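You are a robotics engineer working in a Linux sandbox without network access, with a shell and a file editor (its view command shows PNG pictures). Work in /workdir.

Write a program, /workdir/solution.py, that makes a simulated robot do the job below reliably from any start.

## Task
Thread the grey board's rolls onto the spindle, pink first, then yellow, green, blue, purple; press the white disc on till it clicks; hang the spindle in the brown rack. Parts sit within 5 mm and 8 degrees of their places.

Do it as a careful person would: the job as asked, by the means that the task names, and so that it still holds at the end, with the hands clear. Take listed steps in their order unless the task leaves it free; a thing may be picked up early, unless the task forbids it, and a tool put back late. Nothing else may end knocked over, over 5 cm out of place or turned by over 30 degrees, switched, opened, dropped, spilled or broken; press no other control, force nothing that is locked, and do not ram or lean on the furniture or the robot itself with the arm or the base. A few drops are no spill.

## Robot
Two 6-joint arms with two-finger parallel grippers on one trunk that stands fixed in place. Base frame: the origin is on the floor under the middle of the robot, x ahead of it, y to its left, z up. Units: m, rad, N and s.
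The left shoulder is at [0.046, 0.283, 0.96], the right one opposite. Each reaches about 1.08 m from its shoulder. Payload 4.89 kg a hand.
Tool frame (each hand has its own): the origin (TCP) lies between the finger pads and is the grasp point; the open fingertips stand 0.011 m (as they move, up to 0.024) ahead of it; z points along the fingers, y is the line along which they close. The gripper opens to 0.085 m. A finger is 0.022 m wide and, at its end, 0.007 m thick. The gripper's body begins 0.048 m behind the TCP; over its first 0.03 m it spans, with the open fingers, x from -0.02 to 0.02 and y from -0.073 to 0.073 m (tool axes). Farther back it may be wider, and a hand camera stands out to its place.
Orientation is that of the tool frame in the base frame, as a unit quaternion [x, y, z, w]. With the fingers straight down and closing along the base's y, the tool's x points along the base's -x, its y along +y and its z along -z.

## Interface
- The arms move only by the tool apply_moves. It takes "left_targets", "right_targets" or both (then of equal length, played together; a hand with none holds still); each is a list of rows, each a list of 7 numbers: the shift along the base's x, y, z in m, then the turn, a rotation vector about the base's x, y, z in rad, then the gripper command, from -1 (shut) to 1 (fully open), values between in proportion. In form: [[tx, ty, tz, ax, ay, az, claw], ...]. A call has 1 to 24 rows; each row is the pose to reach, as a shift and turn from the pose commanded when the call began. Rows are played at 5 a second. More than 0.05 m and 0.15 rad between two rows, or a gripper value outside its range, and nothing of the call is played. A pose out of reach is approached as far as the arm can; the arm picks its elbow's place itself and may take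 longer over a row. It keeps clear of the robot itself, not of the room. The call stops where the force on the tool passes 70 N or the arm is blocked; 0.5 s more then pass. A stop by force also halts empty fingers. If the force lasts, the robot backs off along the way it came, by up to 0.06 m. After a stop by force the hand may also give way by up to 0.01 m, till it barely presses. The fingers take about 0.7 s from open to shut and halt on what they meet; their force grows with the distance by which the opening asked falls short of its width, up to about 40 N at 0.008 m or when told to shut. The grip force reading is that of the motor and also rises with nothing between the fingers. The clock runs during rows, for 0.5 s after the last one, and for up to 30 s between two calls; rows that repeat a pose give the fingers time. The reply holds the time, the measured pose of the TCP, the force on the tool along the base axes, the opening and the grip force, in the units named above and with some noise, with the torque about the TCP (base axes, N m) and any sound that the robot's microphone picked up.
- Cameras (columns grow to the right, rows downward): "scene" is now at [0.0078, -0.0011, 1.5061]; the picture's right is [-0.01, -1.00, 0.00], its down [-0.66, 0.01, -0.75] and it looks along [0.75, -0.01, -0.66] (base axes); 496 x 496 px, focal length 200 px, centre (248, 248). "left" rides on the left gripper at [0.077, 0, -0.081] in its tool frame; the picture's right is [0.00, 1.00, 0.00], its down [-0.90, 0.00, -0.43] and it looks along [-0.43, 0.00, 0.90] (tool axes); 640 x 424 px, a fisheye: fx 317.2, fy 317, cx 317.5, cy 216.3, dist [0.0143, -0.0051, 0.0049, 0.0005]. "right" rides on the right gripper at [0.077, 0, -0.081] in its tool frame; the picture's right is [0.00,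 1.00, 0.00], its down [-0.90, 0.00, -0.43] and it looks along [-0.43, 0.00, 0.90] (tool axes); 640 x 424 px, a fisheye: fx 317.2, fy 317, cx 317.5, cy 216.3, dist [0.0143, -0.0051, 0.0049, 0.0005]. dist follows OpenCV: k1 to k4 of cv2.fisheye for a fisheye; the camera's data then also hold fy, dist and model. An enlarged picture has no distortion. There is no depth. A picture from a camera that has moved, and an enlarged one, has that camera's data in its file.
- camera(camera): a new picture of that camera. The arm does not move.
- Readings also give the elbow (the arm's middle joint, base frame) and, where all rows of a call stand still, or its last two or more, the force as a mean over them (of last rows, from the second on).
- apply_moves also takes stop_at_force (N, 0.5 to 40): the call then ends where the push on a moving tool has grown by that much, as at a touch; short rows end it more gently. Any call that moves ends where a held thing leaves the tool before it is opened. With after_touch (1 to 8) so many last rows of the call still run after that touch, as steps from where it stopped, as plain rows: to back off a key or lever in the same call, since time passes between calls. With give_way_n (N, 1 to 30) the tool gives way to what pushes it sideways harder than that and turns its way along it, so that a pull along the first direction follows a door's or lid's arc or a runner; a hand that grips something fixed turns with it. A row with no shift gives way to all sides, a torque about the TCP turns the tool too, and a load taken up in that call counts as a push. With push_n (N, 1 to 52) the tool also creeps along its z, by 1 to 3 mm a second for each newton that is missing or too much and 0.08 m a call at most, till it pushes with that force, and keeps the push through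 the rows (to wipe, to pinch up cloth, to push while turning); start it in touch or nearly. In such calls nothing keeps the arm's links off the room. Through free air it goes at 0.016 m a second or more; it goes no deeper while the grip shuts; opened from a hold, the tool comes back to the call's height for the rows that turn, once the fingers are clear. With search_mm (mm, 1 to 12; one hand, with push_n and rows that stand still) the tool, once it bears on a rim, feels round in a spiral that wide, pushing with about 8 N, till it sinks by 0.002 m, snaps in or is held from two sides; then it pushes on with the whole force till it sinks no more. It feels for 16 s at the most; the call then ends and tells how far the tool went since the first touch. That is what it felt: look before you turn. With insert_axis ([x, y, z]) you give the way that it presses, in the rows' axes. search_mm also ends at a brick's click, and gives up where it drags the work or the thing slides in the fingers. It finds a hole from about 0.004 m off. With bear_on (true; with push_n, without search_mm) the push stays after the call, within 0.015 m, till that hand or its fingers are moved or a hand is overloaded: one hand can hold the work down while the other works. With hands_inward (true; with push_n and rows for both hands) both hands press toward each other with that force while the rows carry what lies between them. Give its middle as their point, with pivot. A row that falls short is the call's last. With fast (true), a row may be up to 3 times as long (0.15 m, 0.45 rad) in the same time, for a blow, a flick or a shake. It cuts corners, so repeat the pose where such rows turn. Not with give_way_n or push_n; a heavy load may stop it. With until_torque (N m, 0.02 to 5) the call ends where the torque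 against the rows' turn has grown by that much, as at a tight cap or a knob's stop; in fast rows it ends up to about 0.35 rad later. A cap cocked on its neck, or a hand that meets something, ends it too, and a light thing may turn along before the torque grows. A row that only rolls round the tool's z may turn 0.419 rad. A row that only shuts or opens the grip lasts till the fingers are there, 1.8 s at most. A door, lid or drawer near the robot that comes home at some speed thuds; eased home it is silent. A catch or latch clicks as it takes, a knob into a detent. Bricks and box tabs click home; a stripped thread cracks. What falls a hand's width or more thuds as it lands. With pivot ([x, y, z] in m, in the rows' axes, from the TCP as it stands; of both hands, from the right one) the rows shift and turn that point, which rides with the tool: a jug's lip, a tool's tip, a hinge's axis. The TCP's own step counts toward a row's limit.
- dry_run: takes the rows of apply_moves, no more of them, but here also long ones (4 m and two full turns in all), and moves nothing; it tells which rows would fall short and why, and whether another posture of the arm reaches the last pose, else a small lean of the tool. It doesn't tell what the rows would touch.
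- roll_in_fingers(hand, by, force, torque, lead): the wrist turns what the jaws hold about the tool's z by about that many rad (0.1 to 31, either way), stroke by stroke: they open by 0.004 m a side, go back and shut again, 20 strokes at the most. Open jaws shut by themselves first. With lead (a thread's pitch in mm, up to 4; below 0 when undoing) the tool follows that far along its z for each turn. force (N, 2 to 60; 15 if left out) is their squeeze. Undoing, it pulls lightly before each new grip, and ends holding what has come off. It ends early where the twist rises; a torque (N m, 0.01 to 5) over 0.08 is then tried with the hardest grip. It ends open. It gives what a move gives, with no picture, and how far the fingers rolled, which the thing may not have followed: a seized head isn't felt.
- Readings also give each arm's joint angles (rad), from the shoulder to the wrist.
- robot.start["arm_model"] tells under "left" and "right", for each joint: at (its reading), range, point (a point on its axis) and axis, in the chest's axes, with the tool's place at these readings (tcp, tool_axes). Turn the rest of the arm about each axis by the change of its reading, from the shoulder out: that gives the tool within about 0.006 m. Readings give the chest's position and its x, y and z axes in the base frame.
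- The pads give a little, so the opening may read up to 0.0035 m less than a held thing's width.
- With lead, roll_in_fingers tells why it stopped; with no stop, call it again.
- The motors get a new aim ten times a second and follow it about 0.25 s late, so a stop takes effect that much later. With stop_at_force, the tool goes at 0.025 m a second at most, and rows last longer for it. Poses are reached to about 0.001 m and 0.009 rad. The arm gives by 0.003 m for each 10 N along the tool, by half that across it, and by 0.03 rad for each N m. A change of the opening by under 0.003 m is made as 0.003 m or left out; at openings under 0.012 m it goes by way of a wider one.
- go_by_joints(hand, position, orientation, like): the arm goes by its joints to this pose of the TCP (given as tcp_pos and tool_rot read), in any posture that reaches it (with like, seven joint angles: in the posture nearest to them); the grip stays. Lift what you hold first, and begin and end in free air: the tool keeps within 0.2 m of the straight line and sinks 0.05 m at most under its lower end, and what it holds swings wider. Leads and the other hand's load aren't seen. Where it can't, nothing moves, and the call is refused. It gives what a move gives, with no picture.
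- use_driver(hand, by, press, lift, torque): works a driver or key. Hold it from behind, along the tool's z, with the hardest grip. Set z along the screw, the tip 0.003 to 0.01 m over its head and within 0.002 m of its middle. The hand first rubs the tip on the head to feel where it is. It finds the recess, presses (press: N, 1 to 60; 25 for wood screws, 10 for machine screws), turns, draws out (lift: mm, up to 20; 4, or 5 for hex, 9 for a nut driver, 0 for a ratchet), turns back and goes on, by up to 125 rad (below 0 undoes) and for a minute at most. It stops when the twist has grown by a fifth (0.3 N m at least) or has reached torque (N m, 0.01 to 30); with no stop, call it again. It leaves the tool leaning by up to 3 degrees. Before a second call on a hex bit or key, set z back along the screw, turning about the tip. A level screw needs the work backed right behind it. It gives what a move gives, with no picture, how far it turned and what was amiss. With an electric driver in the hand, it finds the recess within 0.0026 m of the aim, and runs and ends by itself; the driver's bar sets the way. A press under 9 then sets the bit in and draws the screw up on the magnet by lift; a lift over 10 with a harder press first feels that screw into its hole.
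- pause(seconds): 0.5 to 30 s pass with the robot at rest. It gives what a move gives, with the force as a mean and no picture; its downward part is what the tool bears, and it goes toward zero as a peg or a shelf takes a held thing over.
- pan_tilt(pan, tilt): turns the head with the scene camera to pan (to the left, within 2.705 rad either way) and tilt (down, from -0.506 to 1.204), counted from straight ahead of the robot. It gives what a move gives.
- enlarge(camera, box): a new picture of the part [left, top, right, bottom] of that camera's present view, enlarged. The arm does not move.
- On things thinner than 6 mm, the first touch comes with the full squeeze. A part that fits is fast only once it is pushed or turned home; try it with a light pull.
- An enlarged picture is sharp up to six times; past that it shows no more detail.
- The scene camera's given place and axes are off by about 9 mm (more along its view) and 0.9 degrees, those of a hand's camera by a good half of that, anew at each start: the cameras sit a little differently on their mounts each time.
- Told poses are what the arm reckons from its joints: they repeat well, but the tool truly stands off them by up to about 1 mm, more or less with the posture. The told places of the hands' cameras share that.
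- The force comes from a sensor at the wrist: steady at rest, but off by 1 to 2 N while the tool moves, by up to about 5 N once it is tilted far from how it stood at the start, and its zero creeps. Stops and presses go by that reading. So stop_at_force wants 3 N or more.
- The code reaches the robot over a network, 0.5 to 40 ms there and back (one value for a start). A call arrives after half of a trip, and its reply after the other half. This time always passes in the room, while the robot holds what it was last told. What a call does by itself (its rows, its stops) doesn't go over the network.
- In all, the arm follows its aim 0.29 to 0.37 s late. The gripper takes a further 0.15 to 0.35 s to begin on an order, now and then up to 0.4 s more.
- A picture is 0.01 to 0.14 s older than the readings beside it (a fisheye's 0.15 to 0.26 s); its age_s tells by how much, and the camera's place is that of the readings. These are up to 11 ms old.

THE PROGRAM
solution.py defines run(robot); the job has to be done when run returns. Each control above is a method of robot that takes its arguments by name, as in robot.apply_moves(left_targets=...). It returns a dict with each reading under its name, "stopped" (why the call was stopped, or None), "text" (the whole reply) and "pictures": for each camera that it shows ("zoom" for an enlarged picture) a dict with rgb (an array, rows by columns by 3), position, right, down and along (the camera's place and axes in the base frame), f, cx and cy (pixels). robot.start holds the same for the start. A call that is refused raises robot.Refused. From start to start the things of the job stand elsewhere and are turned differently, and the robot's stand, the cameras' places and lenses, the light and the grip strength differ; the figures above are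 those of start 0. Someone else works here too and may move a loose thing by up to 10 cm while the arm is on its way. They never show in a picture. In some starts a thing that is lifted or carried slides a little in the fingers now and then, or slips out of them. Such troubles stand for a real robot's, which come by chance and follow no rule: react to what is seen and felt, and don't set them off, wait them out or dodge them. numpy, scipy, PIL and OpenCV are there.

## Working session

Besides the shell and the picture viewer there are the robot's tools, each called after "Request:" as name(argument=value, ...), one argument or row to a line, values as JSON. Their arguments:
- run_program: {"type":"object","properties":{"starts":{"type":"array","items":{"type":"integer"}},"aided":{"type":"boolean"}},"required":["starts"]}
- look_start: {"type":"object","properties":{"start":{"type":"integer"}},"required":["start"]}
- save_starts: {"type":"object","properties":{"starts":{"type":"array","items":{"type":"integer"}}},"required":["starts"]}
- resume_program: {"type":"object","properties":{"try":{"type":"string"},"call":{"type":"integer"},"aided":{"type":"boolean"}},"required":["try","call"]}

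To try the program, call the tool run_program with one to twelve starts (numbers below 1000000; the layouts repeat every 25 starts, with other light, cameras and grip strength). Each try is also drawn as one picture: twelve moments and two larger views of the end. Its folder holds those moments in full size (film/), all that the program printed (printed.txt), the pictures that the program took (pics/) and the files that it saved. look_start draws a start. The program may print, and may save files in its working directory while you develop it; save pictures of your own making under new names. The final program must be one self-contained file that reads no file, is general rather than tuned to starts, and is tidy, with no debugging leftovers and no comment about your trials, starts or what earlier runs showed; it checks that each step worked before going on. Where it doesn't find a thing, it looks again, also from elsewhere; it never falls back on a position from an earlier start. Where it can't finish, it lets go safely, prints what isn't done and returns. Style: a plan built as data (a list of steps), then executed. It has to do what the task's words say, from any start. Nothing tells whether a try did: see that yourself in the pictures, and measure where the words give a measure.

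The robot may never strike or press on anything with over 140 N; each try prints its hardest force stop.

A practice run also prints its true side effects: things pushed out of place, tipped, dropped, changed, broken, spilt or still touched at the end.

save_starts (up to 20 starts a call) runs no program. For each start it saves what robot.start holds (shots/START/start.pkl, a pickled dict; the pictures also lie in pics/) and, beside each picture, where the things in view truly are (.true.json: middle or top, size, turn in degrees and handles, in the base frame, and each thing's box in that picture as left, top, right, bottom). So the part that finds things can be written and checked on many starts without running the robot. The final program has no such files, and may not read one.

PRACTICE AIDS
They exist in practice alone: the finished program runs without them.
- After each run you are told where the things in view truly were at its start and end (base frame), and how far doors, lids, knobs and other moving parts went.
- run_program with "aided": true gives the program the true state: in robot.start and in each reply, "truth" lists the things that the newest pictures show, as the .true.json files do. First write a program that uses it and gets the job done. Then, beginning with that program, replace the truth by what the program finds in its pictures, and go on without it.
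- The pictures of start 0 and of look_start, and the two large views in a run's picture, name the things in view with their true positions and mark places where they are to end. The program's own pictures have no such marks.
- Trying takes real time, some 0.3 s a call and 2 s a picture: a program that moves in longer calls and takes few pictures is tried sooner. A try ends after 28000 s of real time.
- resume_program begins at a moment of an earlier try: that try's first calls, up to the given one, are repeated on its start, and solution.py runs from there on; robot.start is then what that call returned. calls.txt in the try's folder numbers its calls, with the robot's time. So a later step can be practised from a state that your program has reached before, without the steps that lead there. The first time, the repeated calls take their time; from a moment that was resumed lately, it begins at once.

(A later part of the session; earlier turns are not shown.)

Request:
run_program(
  starts=[6011,6046,6063,6075,6103,6129,6151,6189,6220,6231],
)

```text
start 6011: the program ran to its end; ended at 500 s after 214 calls; force stops 0; side effects: none; picture: runs/046_start6011/film.png
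truly, at the start (base frame, m): walnut tape rack middle [0.859, 0.157, 0.791], turned -72.0 degrees; wooden spindle middle [0.757, -0.024, 0.816], turned -158.0 degrees; pink washi roll middle [0.793, 0.041, 0.766], turned -88.0 degrees; yellow washi roll middle [0.766, -0.242, 0.766], turned 144.0 degrees; green washi roll middle [0.625, 0.268, 0.765], turned -95.0 degrees; blue washi roll middle [0.701, -0.127, 0.766], turned -45.0 degrees; purple washi roll middle [0.62, -0.01, 0.764], turned 120.0 degrees; end disc middle [0.763, 0.148, 0.763], turned -30.0 degrees; grey craft board middle [0.749, 0.028, 0.761], turned -90.0 degrees
truly, at the end (base frame, m): walnut tape rack middle [0.859, 0.157, 0.791], turned -72.0 degrees; wooden spindle middle [0.858, 0.157, 0.805], turned -162.0 degrees; pink washi roll middle [0.869, 0.124, 0.804], turned 18.0 degrees; yellow washi roll middle [0.864, 0.138, 0.804], turned 18.0 degrees; green washi roll middle [0.859, 0.156, 0.804], turned -162.0 degrees; blue washi roll middle [0.854, 0.17, 0.804], turned -162.0 degrees; purple washi roll middle [0.849, 0.184, 0.804], turned 18.0 degrees; end disc middle [0.846, 0.196, 0.805], turned -162.0 degrees
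truly, parts that move: bead page marker turns from -100 (shut) to 100 (open) degrees: 0.4 at the start, 0.4 to 0.4 on the way, 0.4 at the end; bead page marker turns from -100 (shut) to 100 (open) degrees: 0.4 at the start, 0.4 to 0.4 on the way, 0.4 at the end; bead page marker turns from -100 (shut) to 100 (open) degrees: 0.4 at the start, 0.4 to 0.4 on the way, 0.4 at the end; squared page turns from 0 (shut) to 180 (open) degrees: 180 at the start, 180 to 180 on the way, 180 at the end; journal front cover turns from 0 (shut) to 180 (open) degrees: 180 at the start, 180 to 180 on the way, 180 at the end
done

start 6046: the program ran to its end; ended at 496 s after 212 calls; force stops 0; side effects: none; picture: runs/046_start6046/film.png
truly, at the start (base frame, m): walnut tape rack middle [0.834, 0.142, 0.791], turned -23.0 degrees; wooden spindle middle [0.767, -0.195, 0.816], turned 139.0 degrees; pink washi roll middle [0.681, 0.086, 0.766], turned 48.0 degrees; yellow washi roll middle [0.754, -0.311, 0.766], turned 29.0 degrees; green washi roll middle [0.714, -0.015, 0.766], turned 132.0 degrees; blue washi roll middle [0.721, -0.122, 0.766], turned -80.0 degrees; purple washi roll middle [0.653, 0.199, 0.764], turned 81.0 degrees; end disc middle [0.671, -0.323, 0.763], turned -8.0 degrees; grey craft board middle [0.767, -0.088, 0.761], turned -91.0 degrees
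truly, at the end (base frame, m): walnut tape rack middle [0.834, 0.142, 0.791], turned -23.0 degrees; wooden spindle middle [0.833, 0.143, 0.805], turned -114.0 degrees; pink washi roll middle [0.864, 0.129, 0.804], turned 66.0 degrees; yellow washi roll middle [0.851, 0.135, 0.804], turned 66.0 degrees; green washi roll middle [0.835, 0.142, 0.804], turned -113.0 degrees; blue washi roll middle [0.821, 0.148, 0.804], turned -113.0 degrees; purple washi roll middle [0.806, 0.154, 0.804], turned 66.0 degrees; end disc middle [0.795, 0.159, 0.805], turned -114.0 degrees
truly, parts that move: bead page marker turns from -100 (shut) to 100 (open) degrees: 0.4 at the start, 0.4 to 0.4 on the way, 0.4 at the end; bead page marker turns from -100 (shut) to 100 (open) degrees: 0.4 at the start, 0.4 to 0.4 on the way, 0.4 at the end; bead page marker turns from -100 (shut) to 100 (open) degrees: 0.4 at the start, 0.4 to 0.4 on the way, 0.4 at the end; squared page turns from 0 (shut) to 180 (open) degrees: 180 at the start, 180 to 180 on the way, 180 at the end
done

start 6063: the program ran to its end; ended at 505 s after 212 calls; force stops 0; side effects: none; picture: runs/046_start6063/film.png
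truly, at the start (base frame, m): walnut tape rack middle [0.875, -0.129, 0.791], turned 161.0 degrees; wooden spindle middle [0.628, -0.224, 0.807], turned -155.0 degrees; pink washi roll middle [0.637, -0.003, 0.766], turned -169.0 degrees; yellow washi roll middle [0.712, -0.039, 0.766], turned 178.0 degrees; green washi roll middle [0.737, 0.233, 0.766], turned 57.0 degrees; blue washi roll middle [0.626, -0.097, 0.764], turned 3.0 degrees; purple washi roll middle [0.685, 0.139, 0.766], turned 147.0 degrees; end disc middle [0.868, 0.05, 0.763], turned -11.0 degrees; grey craft board middle [0.752, -0.025, 0.761], turned -90.0 degrees; wide script tape roll middle [0.975, -0.301, 0.77], turned -121.0 degrees; double-sided tape roll middle [0.938, -0.388, 0.754], turned 177.0 degrees; pen cap middle [0.899, 0.29, 0.756], turned -88.0 degrees; black journal pen middle [0.897, 0.344, 0.755], turned -88.0 degrees; small kraft tape roll middle [1.01, -0.274, 0.756], turned -168.0 degrees; playground photo middle [1.011, -0.358, 0.751], its own corners [[0.949, -0.331, 0.751], [0.963, -0.406, 0.751], [1.073, -0.385, 0.751], [1.059, -0.31, 0.751]], 100% lying open; botanical book page middle [1.008, -0.378, 0.75], its own corners [[0.92, -0.341, 0.75], [0.955, -0.458, 0.75], [1.097, -0.416, 0.75], [1.062, -0.298, 0.75]], 100% lying open
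truly, at the end (base frame, m): walnut tape rack middle [0.875, -0.129, 0.791], turned 161.0 degrees; wooden spindle middle [0.877, -0.128, 0.804], turned 89.0 degrees; pink washi roll middle [0.908, -0.139, 0.799], turned 60.0 degrees; yellow washi roll middle [0.894, -0.134, 0.801], turned -101.0 degrees; green washi roll middle [0.878, -0.128, 0.803], turned -98.0 degrees; blue washi roll middle [0.863, -0.124, 0.805], turned 61.0 degrees; purple washi roll middle [0.849, -0.119, 0.807], turned 80.0 degrees; end disc middle [0.838, -0.115, 0.809], turned -93.0 degrees
truly, parts that move: bead page marker turns from -100 (shut) to 100 (open) degrees: 0.4 at the start, 0.4 to 0.4 on the way, 0.4 at the end; bead page marker turns from -100 (shut) to 100 (open) degrees: 0.4 at the start, 0.4 to 0.4 on the way, 0.4 at the end; bead page marker turns from -100 (shut) to 100 (open) degrees: 0.4 at the start, 0.4 to 0.4 on the way, 0.4 at the end; squared page turns from 0 (shut) to 180 (open) degrees: 180 at the start, 180 to 180 on the way, 180 at the end; journal front cover turns from 0 (shut) to 180 (open) degrees: 180 at the start, 180 to 180 on the way, 180 at the end
done

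start 6075: the program ran to its end; ended at 696 s after 281 calls; force stops 0; side effects: none; picture: runs/046_start6075/film.png
truly, at the start (base frame, m): walnut tape rack middle [0.881, -0.114, 0.791], turned 92.0 degrees; wooden spindle middle [1.062, -0.05, 0.766], turned 75.0 degrees; pink washi roll middle [0.816, 0.188, 0.766], turned -2.0 degrees; yellow washi roll middle [0.979, -0.296, 0.765], turned -82.0 degrees; green washi roll middle [0.792, 0.091, 0.766], turned -64.0 degrees; blue washi roll middle [0.748, -0.045, 0.766], turned 141.0 degrees; purple washi roll middle [0.774, -0.128, 0.766], turned -24.0 degrees; end disc middle [0.972, -0.172, 0.762], turned 9.0 degrees; grey craft board middle [0.848, -0.081, 0.761], turned -88.0 degrees
truly, at the end (base frame, m): walnut tape rack middle [0.881, -0.114, 0.791], turned 92.0 degrees; wooden spindle middle [0.88, -0.114, 0.805], turned -178.0 degrees; pink washi roll middle [0.882, -0.148, 0.804], turned 2.0 degrees; yellow washi roll middle [0.881, -0.133, 0.804], turned 2.0 degrees; green washi roll middle [0.88, -0.116, 0.804], turned 2.0 degrees; blue washi roll middle [0.88, -0.1, 0.804], turned -178.0 degrees; purple washi roll middle [0.88, -0.085, 0.804], turned -178.0 degrees; end disc middle [0.879, -0.073, 0.805], turned 2.0 degrees
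truly, parts that move: bead page marker turns from -100 (shut) to 100 (open) degrees: 0.4 at the start, 0.4 to 0.4 on the way, 0.4 at the end; bead page marker turns from -100 (shut) to 100 (open) degrees: 0.4 at the start, 0.4 to 0.4 on the way, 0.4 at the end; bead page marker turns from -100 (shut) to 100 (open) degrees: 0.4 at the start, 0.4 to 0.4 on the way, 0.4 at the end; squared page turns from 0 (shut) to 180 (open) degrees: 180 at the start, 180 to 180 on the way, 180 at the end; journal front cover turns from 0 (shut) to 180 (open) degrees: 180 at the start, 180 to 180 on the way, 180 at the end; page marker knot turns from -85 (shut) to 85 (open) degrees: -0 at the start, -0 to -0 on the way, -0 at the end
thread the green roll: the fingers did not close on the green
done

start 6103: the program ran to its end; ended at 687 s after 276 calls; force stops 0; side effects: none; picture: runs/046_start6103/film.png
truly, at the start (base frame, m): walnut tape rack middle [0.909, -0.186, 0.791], turned 56.0 degrees; wooden spindle middle [0.773, -0.116, 0.787], turned 154.0 degrees; pink washi roll middle [0.698, -0.092, 0.766], turned 80.0 degrees; yellow washi roll middle [0.781, -0.121, 0.766], turned -150.0 degrees; green washi roll middle [0.793, -0.207, 0.766], turned -163.0 degrees; blue washi roll middle [0.894, -0.037, 0.766], turned 74.0 degrees; purple washi roll middle [0.739, 0.144, 0.766], turned 41.0 degrees; end disc middle [0.684, 0.044, 0.762], turned -111.0 degrees
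truly, at the end (base frame, m): walnut tape rack middle [0.909, -0.186, 0.791], turned 56.0 degrees; wooden spindle middle [0.91, -0.186, 0.805], turned -34.0 degrees; pink washi roll middle [0.929, -0.158, 0.804], turned 146.0 degrees; yellow washi roll middle [0.92, -0.17, 0.804], turned 146.0 degrees; green washi roll middle [0.911, -0.183, 0.804], turned -34.0 degrees; blue washi roll middle [0.903, -0.195, 0.804], turned 146.0 degrees; purple washi roll middle [0.893, -0.21, 0.804], turned 146.0 degrees; end disc middle [0.887, -0.22, 0.805], turned -34.0 degrees
truly, parts that move: bead page marker turns from -100 (shut) to 100 (open) degrees: 0.4 at the start, 0.4 to 0.4 on the way, 0.4 at the end; bead page marker turns from -100 (shut) to 100 (open) degrees: 0.4 at the start, 0.4 to 0.4 on the way, 0.4 at the end; bead page marker turns from -100 (shut) to 100 (open) degrees: 0.4 at the start, 0.4 to 0.4 on the way, 0.4 at the end; squared page turns from 0 (shut) to 180 (open) degrees: 180 at the start, 180 to 180 on the way, 180 at the end; journal front cover turns from 0 (shut) to 180 (open) degrees: 180 at the start, 180 to 180 on the way, 180 at the end
thread the green roll: the fingers did not close on the green
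done

start 6129: the program ran to its end; ended at 932 s after 333 calls; force stops 0; side effects: none; picture: runs/046_start6129/film.png
truly, at the start (base frame, m): walnut tape rack middle [0.81, -0.097, 0.791], turned 170.0 degrees; wooden spindle middle [0.918, 0.071, 0.816], turned -89.0 degrees; pink washi roll middle [0.706, -0.059, 0.766], turned 170.0 degrees; yellow washi roll middle [0.846, -0.238, 0.766], turned 139.0 degrees; green washi roll middle [0.806, 0.105, 0.766], turned -6.0 degrees; blue washi roll middle [0.745, -0.208, 0.766], turned 178.0 degrees; purple washi roll middle [0.687, 0.096, 0.766], turned 6.0 degrees; end disc middle [0.923, -0.151, 0.761], turned -41.0 degrees; grey craft board middle [0.799, -0.048, 0.761], turned -91.0 degrees
truly, at the end (base frame, m): walnut tape rack middle [0.81, -0.097, 0.791], turned 170.0 degrees; wooden spindle middle [0.81, -0.097, 0.805], turned -100.0 degrees; pink washi roll middle [0.776, -0.091, 0.804], turned 80.0 degrees; yellow washi roll middle [0.791, -0.094, 0.804], turned 80.0 degrees; green washi roll middle [0.809, -0.097, 0.804], turned 82.0 degrees; blue washi roll middle [0.824, -0.099, 0.804], turned -100.0 degrees; purple washi roll middle [0.839, -0.102, 0.804], turned -99.0 degrees; end disc middle [0.85, -0.104, 0.805], turned 80.0 degrees
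truly, parts that move: bead page marker turns from -100 (shut) to 100 (open) degrees: 0.4 at the start, 0.4 to 0.4 on the way, 0.4 at the end; bead page marker turns from -100 (shut) to 100 (open) degrees: 0.4 at the start, 0.4 to 0.4 on the way, 0.4 at the end; bead page marker turns from -100 (shut) to 100 (open) degrees: 0.4 at the start, 0.4 to 0.4 on the way, 0.4 at the end; squared page turns from 0 (shut) to 180 (open) degrees: 180 at the start, 180 to 180 on the way, 180 at the end
thread the pink roll: the pink is not where it was
thread the pink roll: the pink slipped out of the fingers
done

start 6151: the program ran to its end; ended at 545 s after 220 calls; force stops 0; side effects: none; picture: runs/046_start6151/film.png
truly, at the start (base frame, m): walnut tape rack middle [0.765, -0.256, 0.791], turned -25.0 degrees; wooden spindle middle [0.889, 0.236, 0.816], turned 71.0 degrees; pink washi roll middle [0.831, 0.017, 0.766], turned 8.0 degrees; yellow washi roll middle [0.906, -0.25, 0.766], turned 4.0 degrees; green washi roll middle [0.796, 0.253, 0.766], turned 137.0 degrees; blue washi roll middle [0.684, -0.028, 0.766], turned 126.0 degrees; purple washi roll middle [0.8, 0.166, 0.766], turned 158.0 degrees; end disc middle [0.885, 0.129, 0.763], turned 125.0 degrees; grey craft board middle [0.796, -0.01, 0.761], turned -89.0 degrees; double-sided tape roll middle [0.988, -0.388, 0.754], turned 177.0 degrees; wide script tape roll middle [1.025, -0.301, 0.77], turned -121.0 degrees; pen cap middle [0.949, 0.29, 0.756], turned -88.0 degrees; black journal pen middle [0.947, 0.344, 0.755], turned -88.0 degrees
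truly, at the end (base frame, m): walnut tape rack middle [0.765, -0.256, 0.791], turned -25.0 degrees; wooden spindle middle [0.765, -0.256, 0.805], turned 65.0 degrees; pink washi roll middle [0.734, -0.242, 0.804], turned -115.0 degrees; yellow washi roll middle [0.748, -0.248, 0.804], turned 65.0 degrees; green washi roll middle [0.764, -0.255, 0.804], turned 65.0 degrees; blue washi roll middle [0.778, -0.262, 0.804], turned 65.0 degrees; purple washi roll middle [0.791, -0.268, 0.804], turned 65.0 degrees; end disc middle [0.802, -0.273, 0.805], turned 65.0 degrees
truly, parts that move: bead page marker turns from -100 (shut) to 100 (open) degrees: 0.4 at the start, 0.4 to 0.4 on the way, 0.4 at the end; bead page marker turns from -100 (shut) to 100 (open) degrees: 0.4 at the start, 0.4 to 0.4 on the way, 0.4 at the end; bead page marker turns from -100 (shut) to 100 (open) degrees: 0.4 at the start, 0.4 to 0.4 on the way, 0.4 at the end; squared page turns from 0 (shut) to 180 (open) degrees: 180 at the start, 180 to 180 on the way, 180 at the end
done

start 6189: the program ran to its end; ended at 562 s after 231 calls; force stops 0; side effects: none; picture: runs/046_start6189/film.png
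truly, at the start (base frame, m): walnut tape rack middle [0.907, -0.282, 0.791], turned 62.0 degrees; wooden spindle middle [1.052, -0.167, 0.766], turned 89.0 degrees; pink washi roll middle [0.732, 0.066, 0.766], turned 73.0 degrees; yellow washi roll middle [0.95, -0.407, 0.766], turned 126.0 degrees; green washi roll middle [0.778, -0.15, 0.766], turned -27.0 degrees; blue washi roll middle [0.765, -0.473, 0.766], turned -120.0 degrees; purple washi roll middle [0.848, -0.03, 0.766], turned -9.0 degrees; end disc middle [0.732, -0.275, 0.763], turned -69.0 degrees
truly, at the end (base frame, m): walnut tape rack middle [0.907, -0.282, 0.791], turned 62.0 degrees; wooden spindle middle [0.906, -0.282, 0.805], turned 152.0 degrees; pink washi roll middle [0.89, -0.312, 0.804], turned 152.0 degrees; yellow washi roll middle [0.897, -0.299, 0.804], turned 152.0 degrees; green washi roll middle [0.906, -0.283, 0.804], turned -28.0 degrees; blue washi roll middle [0.913, -0.27, 0.804], turned 152.0 degrees; purple washi roll middle [0.92, -0.257, 0.804], turned -28.0 degrees; end disc middle [0.926, -0.246, 0.805], turned 152.0 degrees
truly, parts that move: bead page marker turns from -100 (shut) to 100 (open) degrees: 0.4 at the start, 0.4 to 0.4 on the way, 0.4 at the end; bead page marker turns from -100 (shut) to 100 (open) degrees: 0.4 at the start, 0.4 to 0.4 on the way, 0.4 at the end; bead page marker turns from -100 (shut) to 100 (open) degrees: 0.4 at the start, 0.4 to 0.4 on the way, 0.4 at the end; squared page turns from 0 (shut) to 180 (open) degrees: 180 at the start, 180 to 180 on the way, 180 at the end; journal front cover turns from 0 (shut) to 180 (open) degrees: 180 at the start, 180 to 180 on the way, 180 at the end
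done

start 6220: the program ran to its end; ended at 578 s after 234 calls; force stops 0; side effects: none; picture: runs/046_start6220/film.png
truly, at the start (base frame, m): walnut tape rack middle [0.859, -0.161, 0.791], turned 122.0 degrees; wooden spindle middle [0.955, -0.06, 0.766], turned -112.0 degrees; pink washi roll middle [0.622, -0.093, 0.764], turned -81.0 degrees; yellow washi roll middle [0.749, -0.255, 0.766], turned -90.0 degrees; green washi roll middle [0.622, 0.072, 0.764], turned 102.0 degrees; blue washi roll middle [0.657, -0.296, 0.766], turned 55.0 degrees; purple washi roll middle [0.783, 0.178, 0.766], turned 105.0 degrees; end disc middle [0.724, -0.162, 0.763], turned -136.0 degrees; grey craft board middle [0.748, -0.103, 0.761], turned -90.0 degrees; black journal pen middle [0.897, 0.294, 0.755], turned -88.0 degrees; pen cap middle [0.899, 0.24, 0.756], turned -88.0 degrees; wide script tape roll middle [0.975, -0.351, 0.77], turned -121.0 degrees; double-sided tape roll middle [0.938, -0.438, 0.754], turned 177.0 degrees
truly, at the end (base frame, m): walnut tape rack middle [0.859, -0.161, 0.791], turned 122.0 degrees; wooden spindle middle [0.859, -0.161, 0.805], turned 32.0 degrees; pink washi roll middle [0.876, -0.19, 0.804], turned -148.0 degrees; yellow washi roll middle [0.869, -0.177, 0.804], turned -148.0 degrees; green washi roll middle [0.86, -0.163, 0.804], turned 32.0 degrees; blue washi roll middle [0.852, -0.15, 0.804], turned 32.0 degrees; purple washi roll middle [0.843, -0.137, 0.804], turned -148.0 degrees; end disc middle [0.837, -0.126, 0.805], turned -148.0 degrees
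truly, parts that move: bead page marker turns from -100 (shut) to 100 (open) degrees: 0.4 at the start, 0.4 to 0.4 on the way, 0.4 at the end; bead page marker turns from -100 (shut) to 100 (open) degrees: 0.4 at the start, 0.4 to 0.4 on the way, 0.4 at the end; bead page marker turns from -100 (shut) to 100 (open) degrees: 0.4 at the start, 0.4 to 0.4 on the way, 0.4 at the end; squared page turns from 0 (shut) to 180 (open) degrees: 180 at the start, 180 to 180 on the way, 180 at the end; journal front cover turns from 0 (shut) to 180 (open) degrees: 180 at the start, 180 to 180 on the way, 180 at the end; checked page turns from 0 (shut) to 180 (open) degrees: -0 at the start, -0 to -0 on the way, -0 at the end
done

start 6231: the program ran to its end; ended at 577 s after 230 calls; force stops 0; side effects: none; picture: runs/046_start6231/film.png
truly, at the start (base frame, m): walnut tape rack middle [0.864, -0.175, 0.791], turned 65.0 degrees; wooden spindle middle [0.738, -0.103, 0.816], turned 50.0 degrees; pink washi roll middle [0.632, 0.061, 0.764], turned 13.0 degrees; yellow washi roll middle [0.723, -0.204, 0.766], turned 175.0 degrees; green washi roll middle [0.853, -0.047, 0.766], turned -18.0 degrees; blue washi roll middle [0.627, -0.403, 0.766], turned -20.0 degrees; purple washi roll middle [0.824, 0.143, 0.766], turned 167.0 degrees; end disc middle [0.641, -0.233, 0.763], turned 76.0 degrees; grey craft board middle [0.753, -0.133, 0.761], turned -91.0 degrees
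truly, at the end (base frame, m): walnut tape rack middle [0.864, -0.175, 0.791], turned 65.0 degrees; wooden spindle middle [0.865, -0.176, 0.805], turned -25.0 degrees; pink washi roll middle [0.85, -0.206, 0.804], turned 155.0 degrees; yellow washi roll middle [0.856, -0.193, 0.804], turned -25.0 degrees; green washi roll middle [0.864, -0.177, 0.804], turned 155.0 degrees; blue washi roll middle [0.87, -0.163, 0.804], turned 155.0 degrees; purple washi roll middle [0.877, -0.149, 0.804], turned 155.0 degrees; end disc middle [0.882, -0.138, 0.805], turned 155.0 degrees
truly, parts that move: bead page marker turns from -100 (shut) to 100 (open) degrees: 0.4 at the start, 0.4 to 0.4 on the way, 0.4 at the end; bead page marker turns from -100 (shut) to 100 (open) degrees: 0.4 at the start, 0.4 to 0.4 on the way, 0.4 at the end; bead page marker turns from -100 (shut) to 100 (open) degrees: 0.4 at the start, 0.4 to 0.4 on the way, 0.4 at the end; squared page turns from 0 (shut) to 180 (open) degrees: 180 at the start, 180 to 180 on the way, 180 at the end; journal front cover turns from 0 (shut) to 180 (open) degrees: 180 at the start, 180 to 180 on the way, 180 at the end; checked page turns from 0 (shut) to 180 (open) degrees: -0 at the start, -0 to -0 on the way, -0 at the end; tea-stained page turns from 0 (shut) to 180 (open) degrees: -0 at the start, -0 to -0 on the way, -0 at the end
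done
```

```bash
cd /workdir && cmp solution.py final_v4.py && echo same && python -m py_compile solution.py && wc -l solution.py && grep -nE "truth|open\(|pickle|\.json" solution.py | head
```

```text
same
1713 solution.py
```

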